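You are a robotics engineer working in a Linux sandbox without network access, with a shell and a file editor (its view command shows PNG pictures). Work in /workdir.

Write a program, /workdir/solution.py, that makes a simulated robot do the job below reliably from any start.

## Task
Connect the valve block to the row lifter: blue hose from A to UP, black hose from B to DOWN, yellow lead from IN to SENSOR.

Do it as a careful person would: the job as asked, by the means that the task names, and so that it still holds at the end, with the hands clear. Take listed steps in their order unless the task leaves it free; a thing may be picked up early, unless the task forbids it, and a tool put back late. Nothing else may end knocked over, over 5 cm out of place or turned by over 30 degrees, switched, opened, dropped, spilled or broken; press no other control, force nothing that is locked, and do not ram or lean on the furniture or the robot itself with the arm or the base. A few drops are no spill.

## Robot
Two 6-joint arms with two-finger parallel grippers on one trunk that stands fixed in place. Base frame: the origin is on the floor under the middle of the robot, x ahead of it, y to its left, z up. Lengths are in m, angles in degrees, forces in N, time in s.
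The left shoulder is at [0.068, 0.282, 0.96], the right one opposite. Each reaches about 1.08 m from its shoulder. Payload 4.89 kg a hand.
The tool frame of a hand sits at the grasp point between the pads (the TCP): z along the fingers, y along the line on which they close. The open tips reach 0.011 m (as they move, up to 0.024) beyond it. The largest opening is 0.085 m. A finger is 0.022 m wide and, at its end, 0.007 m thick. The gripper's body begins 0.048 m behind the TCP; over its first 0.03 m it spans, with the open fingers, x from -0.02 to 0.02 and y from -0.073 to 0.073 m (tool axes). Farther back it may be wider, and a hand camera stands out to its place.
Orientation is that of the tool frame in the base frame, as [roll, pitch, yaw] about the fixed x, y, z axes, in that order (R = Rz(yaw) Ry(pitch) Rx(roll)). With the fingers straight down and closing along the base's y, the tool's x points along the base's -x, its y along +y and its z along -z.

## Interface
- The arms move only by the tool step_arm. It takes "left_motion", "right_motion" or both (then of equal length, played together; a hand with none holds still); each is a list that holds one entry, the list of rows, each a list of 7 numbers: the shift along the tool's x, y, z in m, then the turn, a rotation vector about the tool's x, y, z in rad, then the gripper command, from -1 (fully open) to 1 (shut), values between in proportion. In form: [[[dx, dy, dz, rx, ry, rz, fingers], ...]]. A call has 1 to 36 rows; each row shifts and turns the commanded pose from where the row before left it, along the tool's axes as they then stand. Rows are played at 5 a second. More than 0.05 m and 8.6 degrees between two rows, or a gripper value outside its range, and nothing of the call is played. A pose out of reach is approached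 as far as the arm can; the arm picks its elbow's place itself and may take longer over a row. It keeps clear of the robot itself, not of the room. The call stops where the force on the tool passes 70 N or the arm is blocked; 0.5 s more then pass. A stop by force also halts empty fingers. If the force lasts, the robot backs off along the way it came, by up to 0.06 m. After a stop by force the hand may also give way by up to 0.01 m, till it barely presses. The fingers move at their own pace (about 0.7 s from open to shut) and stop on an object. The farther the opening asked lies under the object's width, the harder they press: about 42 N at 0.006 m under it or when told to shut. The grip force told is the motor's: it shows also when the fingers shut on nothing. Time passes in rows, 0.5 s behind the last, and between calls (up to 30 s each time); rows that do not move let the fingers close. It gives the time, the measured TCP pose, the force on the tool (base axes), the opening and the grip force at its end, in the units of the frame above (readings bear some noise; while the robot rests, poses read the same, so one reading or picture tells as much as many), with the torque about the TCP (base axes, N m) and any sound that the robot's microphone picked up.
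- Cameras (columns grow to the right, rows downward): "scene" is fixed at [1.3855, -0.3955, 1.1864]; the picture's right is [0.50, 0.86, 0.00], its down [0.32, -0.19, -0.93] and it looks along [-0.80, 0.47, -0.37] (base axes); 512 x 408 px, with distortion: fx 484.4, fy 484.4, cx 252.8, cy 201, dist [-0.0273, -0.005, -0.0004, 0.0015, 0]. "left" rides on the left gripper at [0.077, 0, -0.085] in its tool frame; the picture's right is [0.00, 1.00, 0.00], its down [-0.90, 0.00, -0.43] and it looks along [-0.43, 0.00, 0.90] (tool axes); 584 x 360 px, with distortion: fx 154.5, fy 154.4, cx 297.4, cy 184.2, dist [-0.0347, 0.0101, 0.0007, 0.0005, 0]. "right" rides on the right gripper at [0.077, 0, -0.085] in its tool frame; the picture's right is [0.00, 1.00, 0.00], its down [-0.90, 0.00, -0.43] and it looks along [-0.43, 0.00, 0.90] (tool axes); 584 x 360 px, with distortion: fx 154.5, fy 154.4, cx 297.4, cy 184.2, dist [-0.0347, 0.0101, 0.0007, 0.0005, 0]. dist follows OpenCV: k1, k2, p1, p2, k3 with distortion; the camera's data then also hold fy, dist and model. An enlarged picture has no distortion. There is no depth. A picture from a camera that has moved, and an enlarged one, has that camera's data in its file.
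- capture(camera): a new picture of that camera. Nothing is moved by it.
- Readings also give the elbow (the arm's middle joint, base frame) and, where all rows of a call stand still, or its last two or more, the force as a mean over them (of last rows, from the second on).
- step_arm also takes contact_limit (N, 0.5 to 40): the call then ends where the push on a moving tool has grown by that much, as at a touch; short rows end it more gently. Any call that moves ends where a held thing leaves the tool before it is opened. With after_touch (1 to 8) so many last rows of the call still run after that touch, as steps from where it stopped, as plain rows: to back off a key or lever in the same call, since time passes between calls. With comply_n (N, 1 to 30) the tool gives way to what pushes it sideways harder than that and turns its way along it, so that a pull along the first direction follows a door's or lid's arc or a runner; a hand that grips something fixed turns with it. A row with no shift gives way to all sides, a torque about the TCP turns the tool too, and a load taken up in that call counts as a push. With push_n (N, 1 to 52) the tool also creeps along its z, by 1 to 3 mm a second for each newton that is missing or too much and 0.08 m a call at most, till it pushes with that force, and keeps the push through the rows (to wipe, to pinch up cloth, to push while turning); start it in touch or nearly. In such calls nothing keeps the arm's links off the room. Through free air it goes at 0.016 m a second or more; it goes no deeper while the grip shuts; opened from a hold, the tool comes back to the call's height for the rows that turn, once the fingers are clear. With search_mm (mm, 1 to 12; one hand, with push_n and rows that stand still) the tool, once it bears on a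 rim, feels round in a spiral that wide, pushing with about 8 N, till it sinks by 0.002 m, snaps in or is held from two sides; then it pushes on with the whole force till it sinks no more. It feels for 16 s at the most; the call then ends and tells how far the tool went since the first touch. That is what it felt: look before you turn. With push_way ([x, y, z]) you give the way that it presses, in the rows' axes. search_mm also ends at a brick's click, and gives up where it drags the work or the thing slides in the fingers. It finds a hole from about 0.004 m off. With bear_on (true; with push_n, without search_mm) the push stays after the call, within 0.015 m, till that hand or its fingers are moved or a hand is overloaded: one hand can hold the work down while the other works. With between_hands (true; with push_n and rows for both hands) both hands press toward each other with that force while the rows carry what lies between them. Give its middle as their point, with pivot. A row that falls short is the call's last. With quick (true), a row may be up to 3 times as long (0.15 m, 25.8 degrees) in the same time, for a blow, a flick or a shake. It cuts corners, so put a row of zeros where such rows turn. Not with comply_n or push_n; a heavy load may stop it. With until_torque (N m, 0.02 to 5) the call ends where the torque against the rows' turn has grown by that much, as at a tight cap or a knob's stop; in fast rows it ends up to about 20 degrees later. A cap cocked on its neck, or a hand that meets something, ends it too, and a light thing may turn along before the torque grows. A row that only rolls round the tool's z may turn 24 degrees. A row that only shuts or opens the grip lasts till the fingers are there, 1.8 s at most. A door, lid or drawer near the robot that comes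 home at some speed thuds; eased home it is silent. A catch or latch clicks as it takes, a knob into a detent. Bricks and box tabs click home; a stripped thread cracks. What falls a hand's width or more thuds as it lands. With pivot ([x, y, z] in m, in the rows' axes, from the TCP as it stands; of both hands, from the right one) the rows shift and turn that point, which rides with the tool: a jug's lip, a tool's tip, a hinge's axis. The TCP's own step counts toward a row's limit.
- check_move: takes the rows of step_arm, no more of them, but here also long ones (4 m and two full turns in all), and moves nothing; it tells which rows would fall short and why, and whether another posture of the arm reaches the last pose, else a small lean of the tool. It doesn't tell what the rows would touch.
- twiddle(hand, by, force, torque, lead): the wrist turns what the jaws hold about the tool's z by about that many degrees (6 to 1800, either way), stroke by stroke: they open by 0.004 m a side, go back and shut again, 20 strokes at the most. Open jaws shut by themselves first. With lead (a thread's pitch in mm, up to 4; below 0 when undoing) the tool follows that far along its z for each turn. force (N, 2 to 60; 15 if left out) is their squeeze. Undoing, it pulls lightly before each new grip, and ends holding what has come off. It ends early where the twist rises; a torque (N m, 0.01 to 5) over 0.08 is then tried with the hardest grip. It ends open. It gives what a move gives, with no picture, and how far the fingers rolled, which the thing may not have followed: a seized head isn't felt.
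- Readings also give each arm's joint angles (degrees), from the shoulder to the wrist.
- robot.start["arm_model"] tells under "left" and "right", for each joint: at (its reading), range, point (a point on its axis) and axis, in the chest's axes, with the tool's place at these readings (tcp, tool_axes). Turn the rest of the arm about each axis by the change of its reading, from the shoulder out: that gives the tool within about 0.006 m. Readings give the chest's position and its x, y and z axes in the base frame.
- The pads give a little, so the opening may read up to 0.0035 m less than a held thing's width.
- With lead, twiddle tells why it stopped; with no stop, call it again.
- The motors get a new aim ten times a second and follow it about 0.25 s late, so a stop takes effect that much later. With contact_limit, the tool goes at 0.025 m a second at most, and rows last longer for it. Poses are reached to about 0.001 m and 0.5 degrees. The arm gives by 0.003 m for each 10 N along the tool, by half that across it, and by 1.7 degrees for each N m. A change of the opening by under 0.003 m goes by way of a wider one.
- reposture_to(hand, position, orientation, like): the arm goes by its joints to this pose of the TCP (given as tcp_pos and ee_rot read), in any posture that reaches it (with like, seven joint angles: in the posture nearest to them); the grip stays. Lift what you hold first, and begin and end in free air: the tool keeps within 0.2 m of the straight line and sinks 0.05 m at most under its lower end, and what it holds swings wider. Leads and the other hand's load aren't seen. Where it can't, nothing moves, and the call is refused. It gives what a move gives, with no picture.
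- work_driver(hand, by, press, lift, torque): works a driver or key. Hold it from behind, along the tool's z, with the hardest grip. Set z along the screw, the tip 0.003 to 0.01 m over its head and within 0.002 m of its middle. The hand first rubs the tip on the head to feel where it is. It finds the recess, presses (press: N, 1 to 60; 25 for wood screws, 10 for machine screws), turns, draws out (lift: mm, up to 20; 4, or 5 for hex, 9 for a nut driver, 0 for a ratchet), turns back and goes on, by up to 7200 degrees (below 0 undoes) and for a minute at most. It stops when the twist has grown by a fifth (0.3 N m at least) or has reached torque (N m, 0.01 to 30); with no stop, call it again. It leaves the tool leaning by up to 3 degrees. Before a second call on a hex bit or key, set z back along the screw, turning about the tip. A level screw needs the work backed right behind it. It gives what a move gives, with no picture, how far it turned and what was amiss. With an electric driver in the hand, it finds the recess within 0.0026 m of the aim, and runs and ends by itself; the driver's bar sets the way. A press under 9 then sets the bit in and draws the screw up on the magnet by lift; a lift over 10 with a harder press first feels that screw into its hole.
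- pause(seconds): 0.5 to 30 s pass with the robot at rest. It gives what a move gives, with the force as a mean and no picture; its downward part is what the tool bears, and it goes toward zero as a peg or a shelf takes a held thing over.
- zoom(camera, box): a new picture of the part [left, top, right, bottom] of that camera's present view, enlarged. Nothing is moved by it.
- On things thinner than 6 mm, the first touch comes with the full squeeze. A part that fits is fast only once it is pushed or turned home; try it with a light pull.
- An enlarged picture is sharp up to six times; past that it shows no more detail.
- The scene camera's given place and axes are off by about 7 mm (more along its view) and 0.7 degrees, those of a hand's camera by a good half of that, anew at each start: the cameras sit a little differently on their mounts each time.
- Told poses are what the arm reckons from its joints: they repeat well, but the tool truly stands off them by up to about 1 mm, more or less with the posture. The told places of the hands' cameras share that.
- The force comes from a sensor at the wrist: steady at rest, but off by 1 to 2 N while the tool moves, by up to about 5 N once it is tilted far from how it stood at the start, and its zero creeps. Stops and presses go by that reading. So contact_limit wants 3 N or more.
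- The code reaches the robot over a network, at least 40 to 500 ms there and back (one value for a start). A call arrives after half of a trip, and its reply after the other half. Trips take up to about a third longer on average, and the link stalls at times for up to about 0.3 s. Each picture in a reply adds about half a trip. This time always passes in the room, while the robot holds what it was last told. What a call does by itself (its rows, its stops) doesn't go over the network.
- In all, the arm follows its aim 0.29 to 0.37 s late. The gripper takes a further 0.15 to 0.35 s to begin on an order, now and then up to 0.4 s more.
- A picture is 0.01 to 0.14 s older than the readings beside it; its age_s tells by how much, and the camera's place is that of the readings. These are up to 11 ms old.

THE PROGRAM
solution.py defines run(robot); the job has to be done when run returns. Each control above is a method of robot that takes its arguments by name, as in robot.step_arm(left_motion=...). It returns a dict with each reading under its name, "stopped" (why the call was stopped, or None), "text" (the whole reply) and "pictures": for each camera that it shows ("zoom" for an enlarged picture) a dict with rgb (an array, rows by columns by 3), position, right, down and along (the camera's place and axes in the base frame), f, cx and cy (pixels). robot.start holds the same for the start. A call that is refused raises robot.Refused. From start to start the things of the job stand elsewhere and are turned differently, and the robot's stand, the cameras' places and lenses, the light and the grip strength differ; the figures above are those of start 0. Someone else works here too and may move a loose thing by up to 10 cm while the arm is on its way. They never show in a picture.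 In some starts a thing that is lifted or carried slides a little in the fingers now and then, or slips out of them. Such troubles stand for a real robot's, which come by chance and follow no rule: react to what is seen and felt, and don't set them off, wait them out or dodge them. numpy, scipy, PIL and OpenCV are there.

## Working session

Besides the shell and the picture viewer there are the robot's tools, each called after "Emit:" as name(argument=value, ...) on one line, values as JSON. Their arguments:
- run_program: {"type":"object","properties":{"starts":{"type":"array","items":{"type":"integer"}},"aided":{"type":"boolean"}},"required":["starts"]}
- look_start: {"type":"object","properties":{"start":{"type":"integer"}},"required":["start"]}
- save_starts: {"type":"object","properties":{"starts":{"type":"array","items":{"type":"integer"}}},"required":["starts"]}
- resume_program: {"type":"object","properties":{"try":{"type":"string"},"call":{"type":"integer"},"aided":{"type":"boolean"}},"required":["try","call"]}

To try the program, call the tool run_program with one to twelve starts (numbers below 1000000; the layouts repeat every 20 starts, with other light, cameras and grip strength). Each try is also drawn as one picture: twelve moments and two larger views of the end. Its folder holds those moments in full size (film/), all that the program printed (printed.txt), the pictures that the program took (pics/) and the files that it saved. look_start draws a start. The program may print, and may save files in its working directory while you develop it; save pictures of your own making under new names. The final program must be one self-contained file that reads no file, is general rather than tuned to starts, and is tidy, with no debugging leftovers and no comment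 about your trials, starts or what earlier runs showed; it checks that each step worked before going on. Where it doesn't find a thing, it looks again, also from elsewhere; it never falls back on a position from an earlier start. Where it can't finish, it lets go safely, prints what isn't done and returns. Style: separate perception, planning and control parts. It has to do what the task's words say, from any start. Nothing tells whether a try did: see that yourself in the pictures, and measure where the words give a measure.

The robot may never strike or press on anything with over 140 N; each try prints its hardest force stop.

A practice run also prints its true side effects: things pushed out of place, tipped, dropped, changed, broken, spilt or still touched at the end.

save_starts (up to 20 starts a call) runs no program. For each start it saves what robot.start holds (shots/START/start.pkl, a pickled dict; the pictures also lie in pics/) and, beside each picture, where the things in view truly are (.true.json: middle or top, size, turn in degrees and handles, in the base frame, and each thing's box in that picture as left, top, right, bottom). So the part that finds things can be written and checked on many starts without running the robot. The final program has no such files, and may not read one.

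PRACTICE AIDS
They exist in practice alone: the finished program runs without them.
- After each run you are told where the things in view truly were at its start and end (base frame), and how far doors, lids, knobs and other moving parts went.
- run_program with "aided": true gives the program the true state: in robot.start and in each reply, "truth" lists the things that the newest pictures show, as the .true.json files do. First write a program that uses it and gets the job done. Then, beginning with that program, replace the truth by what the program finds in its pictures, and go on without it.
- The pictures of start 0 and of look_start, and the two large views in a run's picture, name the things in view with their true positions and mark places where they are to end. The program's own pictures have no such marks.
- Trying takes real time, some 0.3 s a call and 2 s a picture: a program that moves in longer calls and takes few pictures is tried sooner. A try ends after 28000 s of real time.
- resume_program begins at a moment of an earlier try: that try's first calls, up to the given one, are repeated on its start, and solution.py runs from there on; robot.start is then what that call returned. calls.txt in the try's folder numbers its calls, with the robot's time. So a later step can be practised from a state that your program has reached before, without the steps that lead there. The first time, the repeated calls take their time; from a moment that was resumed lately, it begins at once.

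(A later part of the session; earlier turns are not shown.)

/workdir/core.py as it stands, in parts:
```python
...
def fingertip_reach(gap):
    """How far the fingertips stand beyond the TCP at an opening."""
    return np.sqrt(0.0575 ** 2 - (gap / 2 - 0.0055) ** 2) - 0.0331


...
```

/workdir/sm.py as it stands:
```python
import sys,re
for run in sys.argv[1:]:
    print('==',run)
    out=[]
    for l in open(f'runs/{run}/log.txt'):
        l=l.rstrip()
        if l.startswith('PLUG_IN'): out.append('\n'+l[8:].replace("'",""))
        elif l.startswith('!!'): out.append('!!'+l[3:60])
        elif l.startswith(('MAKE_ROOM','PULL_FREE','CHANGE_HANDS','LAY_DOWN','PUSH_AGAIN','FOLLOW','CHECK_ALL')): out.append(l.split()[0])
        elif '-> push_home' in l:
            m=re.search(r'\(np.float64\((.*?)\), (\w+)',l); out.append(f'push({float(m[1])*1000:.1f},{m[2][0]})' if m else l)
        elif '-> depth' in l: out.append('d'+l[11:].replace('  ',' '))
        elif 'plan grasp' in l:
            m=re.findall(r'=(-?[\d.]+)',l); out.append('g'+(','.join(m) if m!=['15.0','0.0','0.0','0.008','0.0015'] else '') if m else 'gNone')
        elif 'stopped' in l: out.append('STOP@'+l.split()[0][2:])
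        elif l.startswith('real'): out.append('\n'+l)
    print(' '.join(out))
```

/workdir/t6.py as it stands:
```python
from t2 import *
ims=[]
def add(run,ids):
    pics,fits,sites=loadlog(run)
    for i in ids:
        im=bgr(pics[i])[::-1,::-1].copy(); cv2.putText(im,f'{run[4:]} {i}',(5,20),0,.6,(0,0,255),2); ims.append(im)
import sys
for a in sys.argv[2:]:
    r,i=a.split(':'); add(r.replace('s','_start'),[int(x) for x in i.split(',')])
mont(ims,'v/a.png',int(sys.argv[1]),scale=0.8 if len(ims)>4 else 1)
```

```bash
cd /workdir && python3 sm.py 021_start149 021_start155 021_start129 021_start152| cut -c1-300; tail -32 runs/021_start149/log.txt | cut -c1-200; ls runs/021_start149 runs/021_start149/film
```

```text
== 021_start149
MAKE_ROOM g22.0,-12.0,0.0,0.008,0.0015 LAY_DOWN g22.0,24.0,0.0,0.008,0.0045 LAY_DOWN STOP@141.5 
[blue, A] g push(1.1,T) d[ 1.3 0.1 -0.5] 
[blue, UP] gNone g8.0,0.0,-0.008,0.008,0.0045 g8.0,0.0,-0.008,0.008,0.0045 LAY_DOWN STOP@266.3 
[blue, UP] gNone g8.0,0.0,-0.013,0.008,0.0045 g8.0,0.0,-0.013,0.008,0.0045 LAY_DOWN 
[blue, UP] PULL_FREE STOP@344.4 
[blue, UP] gNone g22.0,-24.0,-0.018,0.004,0.0045 g22.0,-24.0,-0.018,0.004,0.0045 LAY_DOWN 
[blue, UP] gNone gNone PULL_FREE STOP@422.6 
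[blue, UP] gNone g8.0,0.0,-0.018,0.008,0.0045 g8.0,0.0,-0.018,0.008,0.0045 !!pick_up the blue plug is no longer where it was seen !!plug_in the blue plug is no longer where it was seen 
[blue, UP] gNone g8.0,0.0,-0.018,0.008,0.0045 g8.0,0.0,-0.018,0.008,0.0045 !!pick_up the blue plug is no longer where it was seen !!plug_in the blue plug is no longer where it was seen 
[blue, UP] PULL_FREE STOP@488.0 
[blue, UP] gNone g8.0,0.0,0.011,0.008,0.0045 g8.0,0.0,0.011,0.008,0.0045 STOP@524.5 LAY_DOWN !!carry the fingers hold no plug: they stand 3.6 mm apart !!lay_down the fingers hold no plug: they stand 3.6 mm apar !!plug_in the fingers hold no plug: they stand 3.6 mm apart 
[blue, UP] g push(0.9,T) d[ 0.6 0. -0.4] MAKE_ROOM 
[black, B] g push(1.0,T) d[ 0.9 -0. -0.6] 
[black, DOWN] g push(1.2,T) d[ 1.6 0. -0.8] MAKE_ROOM 
[yellow, IN] gNone gNone PULL_FREE STOP@761.4 
[yellow, IN] g8.0,0.0,0.0,0.008,0.0045 STOP@809.5 push(2.0,T) d[ 0.1 0.4 -0.5] 
[yellow, SENSOR] g push(-12.1,F) STOP@909.7 push(-0.6,T) d[-0.3 0. -0.2] CHECK_ALL d[-0.  0.1 -0.1] d[ 0.1 -0.1 -0.8] d[ 1.  0.1 -0.5] d[ 0.9 0.1 -0.7] d[ 0.6 0.1 -0.4] d[ 1.1 -0.1 -0.4] 
real 1301 from 18:26:31 cpu 68 rss 222
== 021_start155
MAKE_ROOM g LAY_DOWN g15.0,-12.0,0.0,0.008,0.0015 LAY_DOWN 
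[blue, A] g push(0.7,T) d[ 1.2 0.1 -0.6] 
[blue, UP] g push(0.4,T) d[ 0.9 0.1 -0.6] MAKE_ROOM 
[black, B] g push(0.4,T) d[ 1.2 0.1 -1. ] 
[black, DOWN] g push(0.8,T) d[ 1.4 0. -0.8] MAKE_ROOM 
[yellow, IN] gNone gNone PULL_FREE STOP@524.5 STOP@529.8 
[yellow, IN] gNone gNone PULL_FREE STOP@569.0 STOP@575.9 
[yellow, IN] gNone gNone PULL_FREE STOP@618.6 STOP@624.7 
[yellow, IN] gNone gNone PULL_FREE STOP@661.7 STOP@668.9 
[yellow, IN] gNone gNone PULL_FREE STOP@710.8 
[yellow, IN] g push(0.8,T) d[ 0.7 -0. -0.4] 
[yellow, SENSOR] g push(0.7,T) d[ 0.6 0.1 -0.6] CHECK_ALL d[ 0.5 0.2 -0.5] d[ 0.3 -0. -0.3] d[ 1.1 -0.2 -0.7] d[ 1.2 0.1 -0.9] d[-0.4 0.1 -0.6] d[ 0.3 0. -0.4] 
[blue, A] d[-0. -0.1 -0.3] PUSH_AGAIN push(1.0,F) d[ 0.9 0.3 -0.6] 
[blue, UP] d[-0.5 0. -0.6] PUSH_AGAIN push(-0.2,F) d[ 0.8 0.1 -0.5] CHECK_ALL d[ 0.6 -0.1 -0.3] d[ 0.5 0.4 -0.3] d[ 1.1 -0. -0.7] d[ 1.1 0.3 -0.8] d[ 0.9 0.1 -0.5] d[ 0.9 0.2 -0.6] 
real 1154 from 18:26:56 cpu 65 rss 197
== 021_start129
MAKE_ROOM g15.0,-24.0,0.0,0.008,0.0015 LAY_DOWN g15.0,24.0,0.005,0.008,0.0045 LAY_DOWN STOP@126.1 !!carry the fingers hold no plug: they stand 0.0 mm apart !!lay_down the fingers hold no plug: they stand 0.0 mm apar g15.0,24.0,0.011,0.008,0.0045 LAY_DOWN STOP@159.6 !!carry the fingers hold no plug: 
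[blue, A] g push(1.0,T) d[ 1.3 0.2 -0.6] 
[blue, UP] g8.0,0.0,0.0,0.008,0.0045 push(0.0,T) d[ 0.7 0. -0.4] MAKE_ROOM 
[black, B] g push(1.1,T) d[ 1.1 -0.1 -0.3] 
[black, DOWN] gNone gNone PULL_FREE STOP@445.6 
[black, DOWN] g8.0,0.0,0.0,0.008,0.0045 push(0.3,T) d[ 0.8 -0.1 -0.7] MAKE_ROOM 
[yellow, IN] g8.0,0.0,0.0,0.008,0.0045 STOP@546.1 !!carry the fingers hold no plug: they stand 2.9 mm apart !!plug_in the fingers hold no plug: they stand 2.9 mm apart 
[yellow, IN] g8.0,0.0,0.0,0.008,0.0045 STOP@564.4 push(-0.0,T) d[ 0.4 -0.1 -0.5] 
[yellow, SENSOR] gNone gNone PULL_FREE STOP@618.9 STOP@628.1 
[yellow, SENSOR] gNone gNone PULL_FREE STOP@656.0 
[yellow, SENSOR] g15.0,0.0,0.0,0.008,0.0045 push(0.9,T) d[ 0.4 -0. -0.5] CHECK_ALL d[ 0.5 -0.1 -0.5] d[ 0.6 0.1 -0.5] d[ 0.2 -0. -0.6] d[-0.1 -0.3 -0.6] d[ 0.5 0. -0.4] d[ 1.1 -0.1 -0.7] 
[black, B] d[ 0.1 -0.1 -0.6] PUSH_AGAIN push(0.6,F) d[ 1.3 -0. -0.5] CHECK_ALL d[ 0.3 -0.1 -0.4] d[ 0.5 -0.1 -0.1] d[ 0.6 0.1 -0.9] d[ 1.2 -0. -0.7] d[ 0.6 -0.1 -0.4] d[ 0.9 -0.2 -0.4] 
real 1148 from 18:26:31 cpu 63 rss 203
== 021_start152
MAKE_ROOM g LAY_DOWN STOP@92.1 g LAY_DOWN STOP@135.3 g8.0,0.0,0.0,0.008,0.0045 LAY_DOWN STOP@176.6 !!carry the fingers hold no plug: they stand 0.0 mm apart !!lay_down the fingers hold no plug: they stand 0.0 mm apar g8.0,0.0,0.0,0.008,0.0045 LAY_DOWN STOP@210.7 !!carry the fingers hold no plug: the
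[blue, A] g push(0.5,T) d[ 1.1 0.1 -1.1] 
[blue, UP] gNone g15.0,0.0,-0.018,0.004,0.0015 g15.0,0.0,-0.018,0.004,0.0015 LAY_DOWN STOP@320.2 
[blue, UP] g push(1.1,T) d[ 1.  0. -0.6] MAKE_ROOM g LAY_DOWN 
[black, B] g push(1.2,T) d[ 0.9 0. -0.7] 
[black, DOWN] g8.0,0.0,0.0,0.008,0.0045 STOP@490.2 !!carry the fingers hold no plug: they stand 0.0 mm apart !!plug_in the fingers hold no plug: they stand 0.0 mm apart 
[black, DOWN] g8.0,0.0,0.0,0.008,0.0045 push(0.7,T) d[ 1.2 0.1 -0.7] MAKE_ROOM 
[yellow, IN] g22.0,24.0,0.0,0.008,0.0015 push(-10.1,F) STOP@606.7 push(5.7,T) d[-0.4 -0.1 0.1] 
[yellow, SENSOR] g push(1.5,T) d[ 0.6 0.1 -0.5] CHECK_ALL d[ 0.9 0.1 -0.3] d[ 0.  0. -0.4] d[ 1.1 -0.1 -0.9] d[ 1.2 0.1 -0.7] d[ 0.9 0.1 -0.6] d[ 0.5 0. -0.5] 
real 866 from 18:26:32 cpu 65 rss 188
VISIT_PORT ['black']
  t=937.5 r n=4 [] [-29.4, 110.1, 135.3] h=0.1 t=15.0 F=[1.1, 0.6, -0.2] gap=0.0381 miss=0.5  
  t=940.3 r n=10 [] [-31.9, -109.9, 90.1] h=0.1 t=15.0 F=[1.1, 0.8, 0.5] gap=0.0381 miss=0.5  
SEE_IN_PORT ['black']
   fit see_in_port black pic95 m=0.58 B(-0,-110,37.5 h0) | vs guess [4.0, 0.1, -0.5] [-0.0, 0.5, 0.1]
   fit see_in_port black pic95 m=0.39 B(0,-110,37.3 h-0) | vs guess [4.3, -0.2, -0.6] [25.4, -0.6, 0.3]
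  -> depth [ 1.   0.1 -0.5]
VISIT_PORT ['black']
  t=943.0 r n=4 [] [-31.4, -110.0, 134.9] h=0.1 t=15.0 F=[1.0, 0.8, -0.1] gap=0.0381 miss=0.7  
  t=946.1 r n=11 [] [-29.8, 159.9, 91.1] h=0.1 t=15.0 F=[1.4, 0.9, 0.5] gap=0.0381 miss=0.5  
SEE_IN_PORT ['black']
   fit see_in_port black pic96 m=0.50 B(2,160,37.3 h-0) | vs guess [3.9, 0.1, -0.7] [0.4, 0.1, -0.0]
   fit see_in_port black pic96 m=0.50 B(2,160,37.3 h-0) | vs guess [3.9, -0.3, -0.7] [-29.6, 0.1, -0.1]
  -> depth [ 0.9  0.1 -0.7]
VISIT_PORT ['blue']
  t=948.9 r n=4 [] [-30.0, 159.5, 135.4] h=0.1 t=15.0 F=[1.2, 0.6, 0.0] gap=0.0381 miss=0.6  
  t=952.2 r n=12 [] [-32.2, -159.7, 90.7] h=0.1 t=15.0 F=[1.3, 0.6, 0.6] gap=0.0381 miss=0.3  
SEE_IN_PORT ['blue']
   fit see_in_port blue pic97 m=0.49 B(-1,-160,37.6 h-0) | vs guess [3.6, 0.1, -0.4] [-0.2, 0.4, -0.4]
   fit see_in_port blue pic97 m=0.48 B(-1,-160,37.6 h-0) | vs guess [3.6, -0.1, -0.3] [-30.2, 0.1, -0.6]
  -> depth [ 0.6  0.1 -0.4]
VISIT_PORT ['blue']
  t=954.8 r n=4 [] [-32.0, -160.0, 135.0] h=0.1 t=15.0 F=[1.6, 1.0, 0.3] gap=0.0381 miss=0.1  
  t=958.5 r n=14 [] [-30.0, 210.2, 91.0] h=0.1 t=15.0 F=[1.4, 0.7, 0.4] gap=0.0381 miss=0.5  
SEE_IN_PORT ['blue']
   fit see_in_port blue pic98 m=0.54 B(2,210,37.6 h0) | vs guess [4.1, -0.1, -0.4] [0.1, 0.3, 0.2]
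   fit see_in_port blue pic98 m=0.54 B(2,210,37.6 h0) | vs guess [4.1, -0.3, -0.4] [-29.9, 0.4, 0.0]
  -> depth [ 1.1 -0.1 -0.4]
FREE_HAND []
  t=961.4 r n=4 [] [-30.3, 210.2, 134.8] h=0.1 t=15.0 F=[1.1, 1.1, -0.2] gap=0.0381 miss=0.4  
  t=964.4 r n=11 [] [-200.0, 0.4, 330.2] h=-16.1 t=-0.1 F=[1.7, 0.8, 0.6] gap=0.0381 miss=0.4  
real 1301 from 18:26:31 cpu 68 rss 222
runs/021_start149:
calls.txt
film
film.png
log.pkl
log.txt
pics
printed.txt
solution.py

runs/021_start149/film:
00_0s.png
01_40s.png
02_70s.png
03_116s.png
04_153s.png
05_225s.png
06_290s.png
07_414s.png
08_516s.png
09_710s.png
10_833s.png
11_965s.png
```

View /workdir/runs/021_start149/film.png

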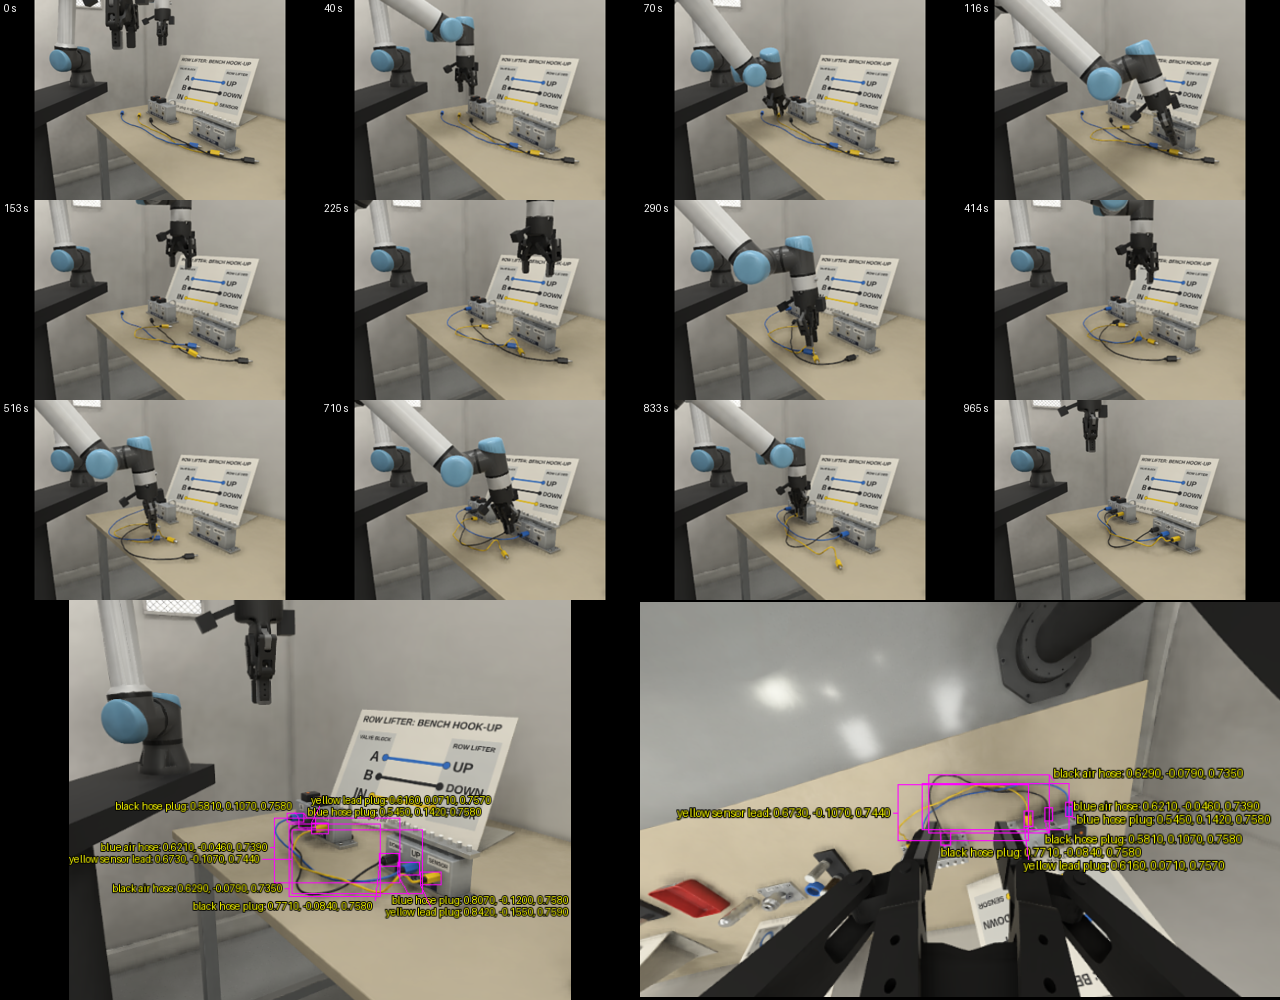

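```bash
cd /workdir && python3 t6.py 2 021s149:92,93,94,97
```

```text
(no output)
```

View /workdir/v/a.png

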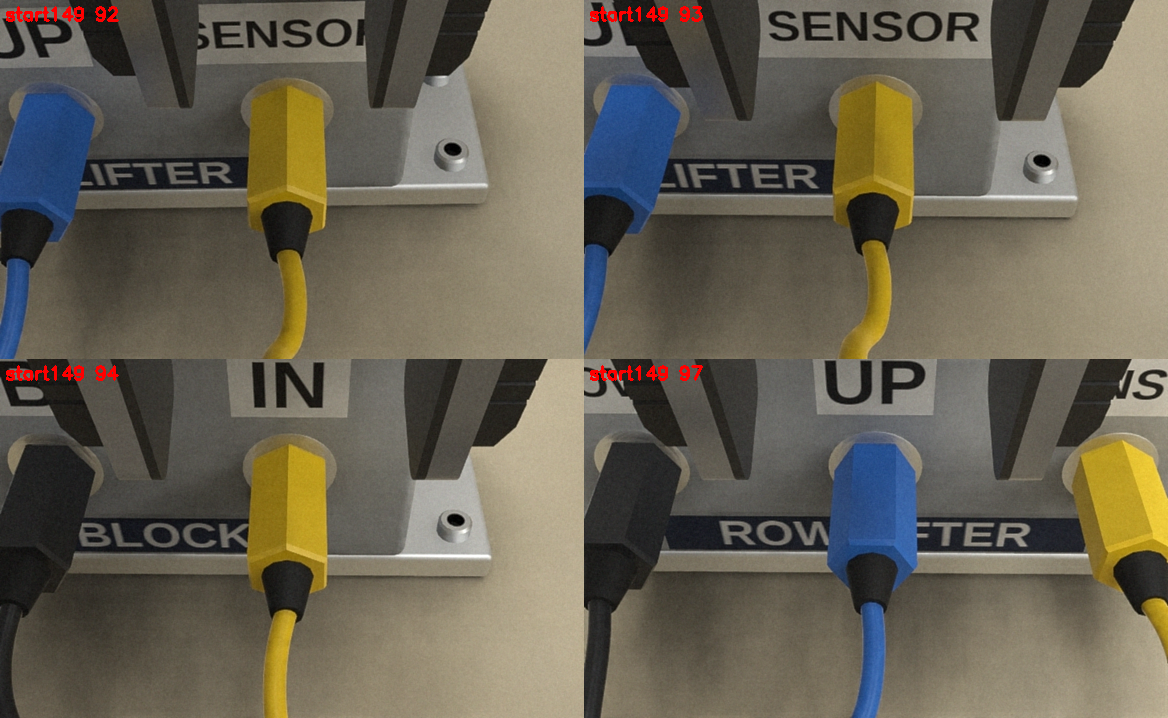

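```bash
cd /workdir && for r in 152 132 129; do echo == $r; grep -B12 "!! carry the fingers hold no plug" runs/021_start$r/log.txt | cut -c1-250 | grep -v "^--" ; done | head -120
```

```text
== 152
PICK_UP ['black']
  t=164.9 r n=10 [] [-119.8, -223.9, 58.8] h=-39.5 t=8.0 F=[-0.4, -0.7, -0.5] gap=0.0329 miss=0.9  
  t=166.2 r n=3 [] [-119.8, -224.9, 57.8] h=-39.5 t=8.0 F=[-0.6, -0.4, -0.6] gap=0.0329 miss=0.7  
   fit pick_up black pic23 m=0.63 B(-105,-236,7.2 h-39) | vs guess [0.5, -0.2, 1.0] [-0.3, 1.7, 0.1]
  t=169.4 r n=10 ['cont'] [-119.0, -224.8, 29.9] h=-39.0 t=8.0 F=[-0.8, -0.5, -0.4] gap=0.0329 miss=0.3  
  t=170.7 r n=1 [] [-119.0, -224.8, 30.0] h=-39.0 t=8.0 F=[-0.7, -0.6, -0.6] gap=0.0189 miss=0.3  
  t=172.3 r n=5 ['cont'] [-119.0, -224.9, 28.0] h=-39.0 t=8.0 F=[-0.5, -0.4, 0.2] gap=0.0189 miss=0.4  
  t=173.6 r n=1 [] [-119.0, -224.9, 29.6] h=-39.0 t=8.0 F=[-1.2, -0.1, 4.2] gap=0.0171 miss=1.5  
  t=174.9 r n=1 [] [-118.5, -225.0, 31.3] h=-39.0 t=8.0 F=[-1.3, -0.3, 6.1] gap=0.0164 miss=3.3  
LAY_DOWN []
CARRY []
  t=176.6 r n=70 ['cont'] [-118.6, -225.1, 43.5] h=-39.0 t=8.0 F=[-0.4, -0.5, -0.5] gap=0.0 miss=0.0 stopped in row 6 (right hand): the held thing left the tool; the commanded pose is now the measured one 
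!! carry the fingers hold no plug: they stand 0.0 mm apart
   plan grasp Grasp(tilt=8.0, twist=0.0, set_back=0.0, play=0.008, tips=0.0045) 0.3s
PICK_UP ['black']
  t=200.6 r n=10 [] [-120.2, -225.1, 58.2] h=-39.7 t=8.0 F=[0.0, -0.3, -0.6] gap=0.0333 miss=0.2  
   fit pick_up black pic28 m=0.63 B(-106,-237,7.1 h-40) | vs guess [0.4, 0.1, 0.5] [-0.3, 1.7, 0.0]
  t=203.7 r n=10 ['cont'] [-119.2, -224.7, 30.4] h=-39.7 t=8.0 F=[-0.7, -0.4, -0.4] gap=0.0333 miss=0.8  
  t=205.0 r n=1 [] [-119.2, -224.8, 30.5] h=-39.7 t=8.0 F=[-0.6, -0.1, -0.8] gap=0.0192 miss=0.8  
  t=206.7 r n=5 ['cont'] [-119.2, -225.1, 28.7] h=-39.7 t=8.0 F=[-0.9, -0.5, -0.8] gap=0.0192 miss=0.8  
  t=208.0 r n=1 [] [-119.0, -225.0, 30.7] h=-39.7 t=8.0 F=[-1.7, 0.4, 4.4] gap=0.0168 miss=2.7  
  t=209.1 r n=1 [] [-118.8, -225.0, 30.9] h=-39.7 t=8.0 F=[-1.3, 0.4, 5.5] gap=0.0168 miss=2.9  
LAY_DOWN []
CARRY []
  t=210.7 r n=70 ['cont'] [-119.0, -225.1, 42.8] h=-39.7 t=8.1 F=[-0.4, -0.8, -0.4] gap=0.0 miss=0.0 stopped in row 5 (right hand): the held thing left the tool; the commanded pose is now the measured one 
!! carry the fingers hold no plug: they stand 0.0 mm apart
   fit inspect black pic58 m=0.57 B(-107,-235,6.4 h-50) | vs guess [0.5, -2.7, -1.1] [0.3, -0.9, -5.0]
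   plan grasp Grasp(tilt=8.0, twist=0.0, set_back=0.0, play=0.008, tips=0.0045) 0.1s
PICK_UP ['black']
  t=479.8 r n=12 [] [-118.5, -220.9, 58.2] h=-49.8 t=7.9 F=[-0.1, -0.4, -1.0] gap=0.0329 miss=0.5  
   fit pick_up black pic59 m=0.63 B(-107,-235,7.0 h-50) | vs guess [0.4, -0.0, 0.6] [-0.2, 1.3, -0.1]
  t=483.0 r n=10 ['cont'] [-118.7, -221.7, 30.2] h=-49.8 t=7.9 F=[-0.1, -0.4, -0.7] gap=0.0329 miss=0.9  
  t=484.3 r n=1 [] [-117.6, -221.8, 30.1] h=-49.8 t=7.9 F=[-0.1, -0.8, -0.6] gap=0.0189 miss=1.4  
  t=485.9 r n=5 ['cont'] [-117.9, -221.5, 28.9] h=-49.8 t=7.9 F=[-0.7, -1.0, 1.9] gap=0.0189 miss=1.3  
  t=487.2 r n=1 [] [-117.7, -221.2, 30.1] h=-49.8 t=7.9 F=[-0.6, -0.1, 3.9] gap=0.0171 miss=2.2  
  t=488.5 r n=1 [] [-118.0, -221.5, 31.3] h=-50.2 t=8.0 F=[0.3, -0.3, 5.6] gap=0.0164 miss=3.3  
CARRY []
  t=490.2 r n=52 ['cont'] [-118.1, -221.5, 44.7] h=-50.2 t=7.9 F=[-0.3, -0.7, -0.9] gap=0.0 miss=0.0 stopped in row 6 (right hand): the held thing left the tool; the commanded pose is now the measured one 
!! carry the fingers hold no plug: they stand 0.0 mm apart
== 132
PICK_UP ['black']
  t=161.6 r n=10 [] [-120.6, -224.9, 58.8] h=-39.4 t=8.0 F=[0.8, -0.1, 0.0] gap=0.0337 miss=1.0  
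  t=162.9 r n=3 [] [-120.3, -223.8, 57.8] h=-39.4 t=7.9 F=[0.4, -0.1, -0.3] gap=0.0337 miss=0.7  
   fit pick_up black pic23 m=0.61 B(-106,-236,6.9 h-39) | vs guess [0.0, -0.4, 0.8] [-0.3, 1.0, 0.1]
  t=166.1 r n=10 ['cont'] [-120.1, -224.1, 29.5] h=-38.9 t=7.9 F=[0.4, -0.4, -0.3] gap=0.0337 miss=0.9  
  t=167.4 r n=1 [] [-120.0, -224.1, 29.5] h=-38.9 t=7.9 F=[0.3, -0.3, -0.4] gap=0.0185 miss=0.9  
  t=169.1 r n=5 ['cont'] [-120.3, -223.9, 27.7] h=-38.9 t=7.9 F=[0.7, -0.0, 0.0] gap=0.0185 miss=0.9  
  t=170.2 r n=1 [] [-120.2, -224.1, 29.2] h=-38.9 t=7.9 F=[-0.1, -0.2, 2.3] gap=0.017 miss=1.2  
  t=171.7 r n=1 [] [-120.1, -224.1, 29.4] h=-38.9 t=8.0 F=[-0.5, -0.2, 3.6] gap=0.017 miss=1.4  
LAY_DOWN []
CARRY []
  t=173.3 r n=69 ['cont'] [-120.3, -224.3, 42.6] h=-38.9 t=7.9 F=[0.6, -0.6, -0.5] gap=0.0 miss=0.0 stopped in row 5 (right hand): the held thing left the tool; the commanded pose is now the measured one 
!! carry the fingers hold no plug: they stand 0.0 mm apart
== 129
PICK_UP ['yellow']
  t=114.8 r n=11 [] [-48.4, -213.8, 57.9] h=-41.8 t=15.2 F=[0.1, -0.7, 1.0] gap=0.0424 miss=1.2  
  t=116.0 r n=3 [] [-48.5, -214.0, 58.9] h=-41.8 t=14.8 F=[-0.2, -0.9, 0.6] gap=0.0424 miss=0.5  
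   fit pick_up yellow pic18 m=0.63 B(-36,-236,7.3 h-66) | vs guess [-0.1, 0.1, -0.4] [-0.1, 1.2, -0.1]
  t=119.1 r n=10 ['cont'] [-48.7, -213.8, 31.7] h=-41.8 t=14.8 F=[0.3, -1.5, 1.1] gap=0.0424 miss=0.8  
  t=120.4 r n=1 [] [-48.7, -213.8, 31.2] h=-41.8 t=14.8 F=[0.7, -0.9, 2.0] gap=0.0188 miss=0.4  
  t=122.1 r n=5 ['cont'] [-48.7, -213.6, 30.5] h=-41.8 t=14.9 F=[0.2, -1.1, 4.4] gap=0.0192 miss=1.7  
  t=123.4 r n=1 [] [-48.2, -213.6, 31.6] h=-41.8 t=15.0 F=[0.6, -0.6, 4.8] gap=0.0152 miss=2.8  
  t=124.9 r n=1 [] [-48.7, -213.9, 32.9] h=-41.7 t=15.0 F=[0.0, 1.3, 6.2] gap=0.0141 miss=4.0  
LAY_DOWN []
CARRY []
  t=126.1 r n=44 ['cont'] [-48.9, -213.4, 38.3] h=-41.9 t=15.1 F=[0.1, -0.0, 0.7] gap=0.0 miss=0.0 stopped in row 3 (right hand): the force on the tool changed by as much as was asked; the commanded pose now lies on the row's line, as far along as th
!! carry the fingers hold no plug: they stand 0.0 mm apart
   plan grasp Grasp(tilt=15.0, twist=24.0, set_back=0.011, play=0.008, tips=0.0045) 0.2s
PICK_UP ['yellow']
  t=148.3 r n=10 [] [-43.1, -210.8, 59.0] h=-32.1 t=15.0 F=[0.1, -0.5, 0.7] gap=0.0424 miss=0.6  
   fit pick_up yellow pic23 m=0.63 B(-24,-235,7.3 h-56) | vs guess [-0.3, -0.3, -0.1] [-0.1, 1.8, 0.1]
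  t=151.4 r n=10 ['cont'] [-43.8, -210.6, 31.0] h=-32.1 t=15.0 F=[0.3, -0.8, 0.6] gap=0.0424 miss=0.4  
  t=152.7 r n=1 [] [-43.8, -210.6, 30.9] h=-32.1 t=15.0 F=[0.3, -1.1, 0.9] gap=0.0184 miss=0.4  
  t=154.4 r n=5 ['cont'] [-43.9, -210.9, 29.9] h=-32.1 t=15.0 F=[0.3, -0.6, 2.4] gap=0.0184 miss=1.2  
  t=156.4 r n=1 [] [-43.9, -210.6, 31.9] h=-32.1 t=15.0 F=[-0.9, 0.2, 6.7] gap=0.0131 miss=3.0  
  t=158.3 r n=1 [] [-44.2, -210.3, 33.5] h=-31.7 t=15.4 F=[-1.8, 0.1, 9.7] gap=0.0108 miss=4.6  
LAY_DOWN []
CARRY []
  t=159.6 r n=45 ['cont'] [-44.3, -210.3, 36.7] h=-31.7 t=15.3 F=[-0.1, -0.4, 0.3] gap=0.0 miss=0.0 stopped in row 4 (right hand): the force on the tool changed by as much as was asked; the commanded pose now lies on the row's line, as far along as t
!! carry the fingers hold no plug: they stand 0.0 mm apart
   fit inspect yellow pic64 m=0.70 B(-119,129,7.5 h19) | vs guess [-0.2, 1.7, -0.0] [0.8, 1.2, 4.1]
   plan grasp Grasp(tilt=8.0, twist=0.0, set_back=0.0, play=0.008, tips=0.0045) 0.1s
PICK_UP ['yellow']
  t=532.0 r n=7 [] [-137.1, 123.1, 58.3] h=18.9 t=8.1 F=[0.1, -0.5, 0.7] gap=0.0333 miss=0.5  
   fit pick_up yellow pic65 m=0.67 B(-120,129,7.5 h19) | vs guess [-0.4, 0.3, -0.0] [-0.8, 2.0, 0.1]
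  t=535.0 r n=10 ['cont'] [-137.0, 123.0, 30.2] h=18.8 t=8.1 F=[-0.4, -0.6, 0.4] gap=0.0333 miss=0.3  
  t=536.3 r n=1 [] [-137.1, 123.1, 30.2] h=18.9 t=8.1 F=[-0.6, -0.4, 0.8] gap=0.0203 miss=0.2  
  t=538.0 r n=5 ['cont'] [-136.8, 122.7, 29.2] h=18.9 t=8.1 F=[0.3, -0.7, 2.6] gap=0.0199 miss=1.2  
  t=541.1 r n=1 [] [-136.8, 124.0, 34.7] h=19.0 t=7.9 F=[-2.1, 2.0, 15.0] gap=0.0148 miss=6.6  
  t=542.6 r n=1 [] [-136.2, 123.2, 40.1] h=19.1 t=7.8 F=[-0.1, -0.9, 15.9] gap=0.0029 miss=12.0  
CARRY []
  t=546.1 r n=45 ['cont'] [-136.2, 123.8, 89.5] h=19.1 t=8.1 F=[3.3, 1.0, -1.4] gap=0.0029 miss=0.0 stopped in row 15 (right hand): the force on the tool changed by as much as was asked; the commanded pose now lies on the row's line, as far along as 
!! carry the fingers hold no plug: they stand 2.9 mm apart
```

```bash
cd /workdir && cat t21.py; cat > t26.py <<'EOF'
import re,glob,numpy as np
from core import fingertip_reach
rows=[]
for f in sorted(glob.glob('runs/02[01]_start*/log.txt')):
    L=open(f).read().split('\n')
    g=None
    for i,l in enumerate(L):
        m=re.search(r'plan grasp Grasp\(tilt=(.*), twist=(.*), set_back=(.*), play=(.*), tips=(.*)\)',l)
        if m: g=[float(x) for x in m.groups()]
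        if l.startswith('PICK_UP'):
            j=i+1; mv=[]; pz=None
            while j<len(L) and L[j].startswith(' '):
                m=re.search(r"n=(\d+) \[.*?\] \[(.*?)\] h=\S+ t=(\S+).* F=\[(.*?)\] gap=(\S+)",L[j])
                if m: mv.append((int(m[1]),float(m[2].split(',')[2]),float(m[3]),float(m[4].split(',')[2]),float(m[5])))
                m=re.search(r"fit pick_up .* B\(\S+,\S+,(\S+) h",L[j])
                if m: pz=float(m[1])
                j+=1
            if len(mv)<4 or L[j].startswith('!! pick_up the f') and 'met' in L[j] or 'no longer' in L[j]: continue
            nxt='\n'.join(L[j:j+6])
            slip='hold no plug' in nxt
            pre=mv[-3]
            t=np.radians(pre[2])
            tip=pre[1]-fingertip_reach(0.0173)*1000*np.cos(t)-11*np.sin(t)
            rows.append((f[5:17],*g,pz,pre[1],tip,pre[3],mv[-2][4]*1000,mv[-1][3],mv[-1][4]*1000,mv[-1][1]-pre[1],slip))
rows.sort(key=lambda r:(r[5],r[8]))
lo=[r for r in rows if r[5]<0.002]
print('low',len(lo),sum(r[-1] for r in lo))
A=np.array([r[1:] for r in lo],float)
for t in (8,15,22,30):
    s=A[A[:,0]==t]
    if len(s): print(t,len(s),'tip',np.percentile(s[:,7],[5,50,95]).round(1),'F',np.percentile(s[:,10],[5,50,95]).round(1),'gap',np.percentile(s[:,11],[5,25,50,75,95]).round(1),'rise',np.percentile(s[:,12],[5,50,95]).round(1),s[:,-1].sum())
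for r in rows:
    if r[5]>0.002 or r[-1]: print(r[0],*[f'{x:g}' for x in r[1:6]],'pz %.1f z %.1f tip %.1f F0 %.1f gap1 %.1f F %.1f gap %.1f rise %.1f'%r[6:14],'SLIP' if r[-1] else '')
EOF
python3 t26.py
```

```text
import re,glob,os,collections,numpy as np
D=collections.defaultdict(list)
for f in sorted(glob.glob('runs/01[6-9]_*/log.txt')):
    L=open(f).read().split('\n')
    for i,l in enumerate(L):
        if l.startswith('PICK_UP'):
            g=[x for x in L[max(0,i-30):i] if 'plan grasp Grasp' in x][-1]
            v=re.findall(r'=(-?[\d.]+)',g)
            for j in range(i,i+9):
                if ' n=1 ' in L[j]:
                    F=float(re.search(r'F=\[.*?, .*?, (.*?)\]',L[j])[1]); gap=float(re.search(r'gap=([\d.]+)',L[j])[1])
                    z0=re.search(r', ([\d.]+)\] h',L[j-1]); z1=re.search(r', ([\d.]+)\] h',L[j])
                    lost=False
                    for x in L[j+1:j+14]:
                        if x.startswith('!! carry the fingers hold no'): lost=True
                        if x.startswith(('INSERT','LET_GO','FREE')): break
                    D[v[-1],v[0]].append((F,gap*1e3,float(z1[1])-float(z0[1]),L[j+1].startswith('!!'),lost)); break
for k in sorted(D):
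    a=np.array(D[k],float); print(k,len(a),'F',np.round(np.percentile(a[:,0],[10,50,90,100]),1),'gap',np.round(np.percentile(a[:,1],[0,10,50,90]),1),'rise',np.round(np.percentile(a[:,2],[10,50,90,100]),1),'fail',a[:,3].sum(),'lost',a[:,4].sum())
low 165 5
8 2 tip [1.  1.1 1.3] F [-0.1  0.1  0.3] gap [17.1 17.1 17.1 17.1 17.1] rise [0.  0.  0.1] 0.0
15 153 tip [1.  1.5 2.2] F [-0.6  0.4  4.1] gap [17.  17.1 17.3 17.3 17.3] rise [-0.1  0.1  1.5] 3.0
22 8 tip [1.2 1.8 3.4] F [-1.   2.   5.6] gap [15.3 15.9 16.2 17.1 17.2] rise [ 0.4  2.1 10.7] 0.0
30 2 tip [1.6 1.6 1.6] F [4.9 5.  5. ] gap [11.7 11.9 12.2 12.6 12.8] rise [1.7 2.3 2.9] 2.0
020_start107 15 0 0 0.008 0.0015 pz 7.1 z 27.7 tip 1.4 F0 0.4 gap1 17.2 F 0.2 gap 17.2 rise 0.0 SLIP
020_start107 15 0 0 0.008 0.0015 pz 7.3 z 27.8 tip 1.5 F0 0.4 gap1 17.2 F 0.3 gap 17.2 rise 0.0 SLIP
020_start100 30 12 0.011 0.008 0.0015 pz 7.1 z 28.1 tip 1.6 F0 0.4 gap1 14.3 F 4.9 gap 12.9 rise 1.6 SLIP
020_start100 30 12 0.011 0.008 0.0015 pz 7.4 z 28.2 tip 1.6 F0 0.7 gap1 14.3 F 5.0 gap 11.6 rise 3.0 SLIP
020_start107 15 12 0 0.008 0.0015 pz 7.3 z 28.3 tip 2.0 F0 0.3 gap1 17.7 F 2.2 gap 17.7 rise 0.6 SLIP
021_start140 8 0 0 0.008 0.0045 pz 7.5 z 27.3 tip 1.7 F0 1.2 gap1 17.3 F 0.8 gap 17.3 rise 0.1 
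021_start149 8 0 -0.013 0.008 0.0045 pz 7.4 z 27.5 tip 1.9 F0 0.8 gap1 17.1 F 0.4 gap 17.1 rise 0.2 
021_start129 8 0 0 0.008 0.0045 pz 7.6 z 27.6 tip 2.0 F0 0.5 gap1 17.3 F 1.0 gap 17.3 rise 0.2 
021_start132 8 0 0 0.008 0.0045 pz 6.9 z 27.7 tip 2.1 F0 0.0 gap1 17.0 F 3.6 gap 17.0 rise 1.7 SLIP
021_start129 15 0 0 0.008 0.0045 pz 7.6 z 28.5 tip 2.2 F0 0.9 gap1 17.3 F 1.2 gap 17.3 rise 0.1 
020_start112 8 0 0 0.008 0.0045 pz 7.2 z 27.9 tip 2.3 F0 0.6 gap1 17.3 F 2.5 gap 17.3 rise 0.5 
021_start149 8 0 -0.008 0.008 0.0045 pz 7.6 z 27.9 tip 2.3 F0 0.5 gap1 17.1 F 0.6 gap 17.1 rise 0.3 
021_start132 8 0 0 0.008 0.0045 pz 7.7 z 28.0 tip 2.4 F0 0.0 gap1 17.0 F 2.2 gap 16.6 rise 1.3 
021_start152 8 0 0 0.008 0.0045 pz 7.2 z 28.0 tip 2.4 F0 0.2 gap1 17.1 F 6.1 gap 16.4 rise 3.3 SLIP
021_start129 8 0 0 0.008 0.0045 pz 7.3 z 28.1 tip 2.5 F0 1.4 gap1 16.7 F 2.1 gap 16.7 rise 1.6 
021_start157 8 0 0.005 0.008 0.0045 pz 7.8 z 28.2 tip 2.6 F0 2.6 gap1 16.0 F 2.0 gap 15.5 rise 0.2 
020_start120 8 0 0 0.008 0.0045 pz 7.2 z 28.2 tip 2.6 F0 0.0 gap1 17.1 F 3.0 gap 16.8 rise 2.0 
021_start132 8 0 0 0.008 0.0045 pz 7.0 z 28.2 tip 2.6 F0 0.0 gap1 17.0 F 2.8 gap 16.6 rise 0.9 
020_start109 15 0 0 0.008 0.0045 pz 7.2 z 29.0 tip 2.7 F0 -1.3 gap1 17.2 F -1.4 gap 17.2 rise 0.0 
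021_start157 8 0 0 0.008 0.0045 pz 7.7 z 28.3 tip 2.7 F0 0.8 gap1 17.2 F 0.9 gap 17.2 rise 0.1 
021_start129 8 0 0 0.008 0.0045 pz 6.9 z 28.4 tip 2.8 F0 3.1 gap1 16.7 F 3.2 gap 16.7 rise 0.2 
020_start117 8 0 0 0.008 0.0045 pz 7.5 z 28.5 tip 2.9 F0 1.1 gap1 17.1 F 0.9 gap 17.1 rise -1.1 
021_start152 8 0 0 0.008 0.0045 pz 7.1 z 28.7 tip 3.1 F0 -0.8 gap1 16.8 F 5.5 gap 16.8 rise 2.2 SLIP
020_start112 8 0 0 0.008 0.0045 pz 7.5 z 28.8 tip 3.2 F0 2.9 gap1 17.3 F 2.8 gap 17.3 rise 0.1 
021_start157 8 0 0 0.008 0.0045 pz 8.2 z 28.8 tip 3.2 F0 0.6 gap1 17.2 F 4.0 gap 17.2 rise 2.0 
020_start117 8 0 0 0.008 0.0045 pz 7.3 z 28.8 tip 3.2 F0 3.3 gap1 16.8 F 9.5 gap 16.0 rise 3.5 SLIP
021_start152 8 0 0 0.008 0.0045 pz 7.2 z 28.9 tip 3.3 F0 2.3 gap1 17.1 F 5.5 gap 16.8 rise 1.4 
020_start105 8 0 0 0.008 0.0045 pz 7.1 z 28.9 tip 3.3 F0 2.2 gap1 17.3 F 8.4 gap 16.7 rise 3.3 SLIP
021_start152 8 0 0 0.008 0.0045 pz 7.0 z 28.9 tip 3.3 F0 1.9 gap1 17.1 F 5.6 gap 16.4 rise 2.4 SLIP
021_start149 22 24 0 0.008 0.0045 pz 6.3 z 30.0 tip 3.3 F0 2.9 gap1 17.7 F 5.2 gap 17.7 rise 0.9 
021_start149 22 -24 -0.018 0.004 0.0045 pz 6.2 z 30.1 tip 3.4 F0 1.8 gap1 18.3 F 3.7 gap 18.3 rise 0.2 
020_start105 8 0 0 0.008 0.0045 pz 7.1 z 29.1 tip 3.5 F0 2.1 gap1 17.3 F 9.8 gap 16.7 rise 3.0 SLIP
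021_start149 8 0 0 0.008 0.0045 pz 7.7 z 29.1 tip 3.5 F0 1.6 gap1 15.3 F 1.2 gap 15.3 rise 0.5 
021_start129 15 24 0.011 0.008 0.0045 pz 7.3 z 29.9 tip 3.6 F0 2.4 gap1 13.1 F 9.7 gap 10.8 rise 3.6 SLIP
021_start129 8 0 0 0.008 0.0045 pz 7.5 z 29.2 tip 3.6 F0 2.6 gap1 14.8 F 15.9 gap 2.9 rise 10.9 SLIP
020_start107 8 0 0 0.008 0.0045 pz 7.2 z 29.3 tip 3.7 F0 2.0 gap1 17.2 F 3.3 gap 17.2 rise 0.6 
020_start102 8 0 -0.013 0.008 0.0045 pz 7.9 z 29.4 tip 3.8 F0 2.8 gap1 18.5 F 2.9 gap 17.6 rise -0.3 
020_start117 8 0 0 0.008 0.0045 pz 7.2 z 29.6 tip 4.0 F0 1.7 gap1 16.8 F 5.1 gap 16.8 rise 1.8 SLIP
021_start129 15 24 0.005 0.008 0.0045 pz 7.3 z 30.5 tip 4.2 F0 4.4 gap1 15.2 F 6.2 gap 14.1 rise 2.4 SLIP
021_start147 8 0 0 0.008 0.0045 pz 7.6 z 29.9 tip 4.3 F0 1.3 gap1 17.1 F 2.4 gap 17.1 rise 0.5 
020_start109 22 24 0 0.008 0.0045 pz 7.2 z 31.0 tip 4.3 F0 2.1 gap1 18.0 F 3.8 gap 18.0 rise 0.0 
021_start149 8 0 0.011 0.008 0.0045 pz 7.5 z 30.0 tip 4.4 F0 1.0 gap1 14.1 F 7.3 gap 12.0 rise 3.1 SLIP
```

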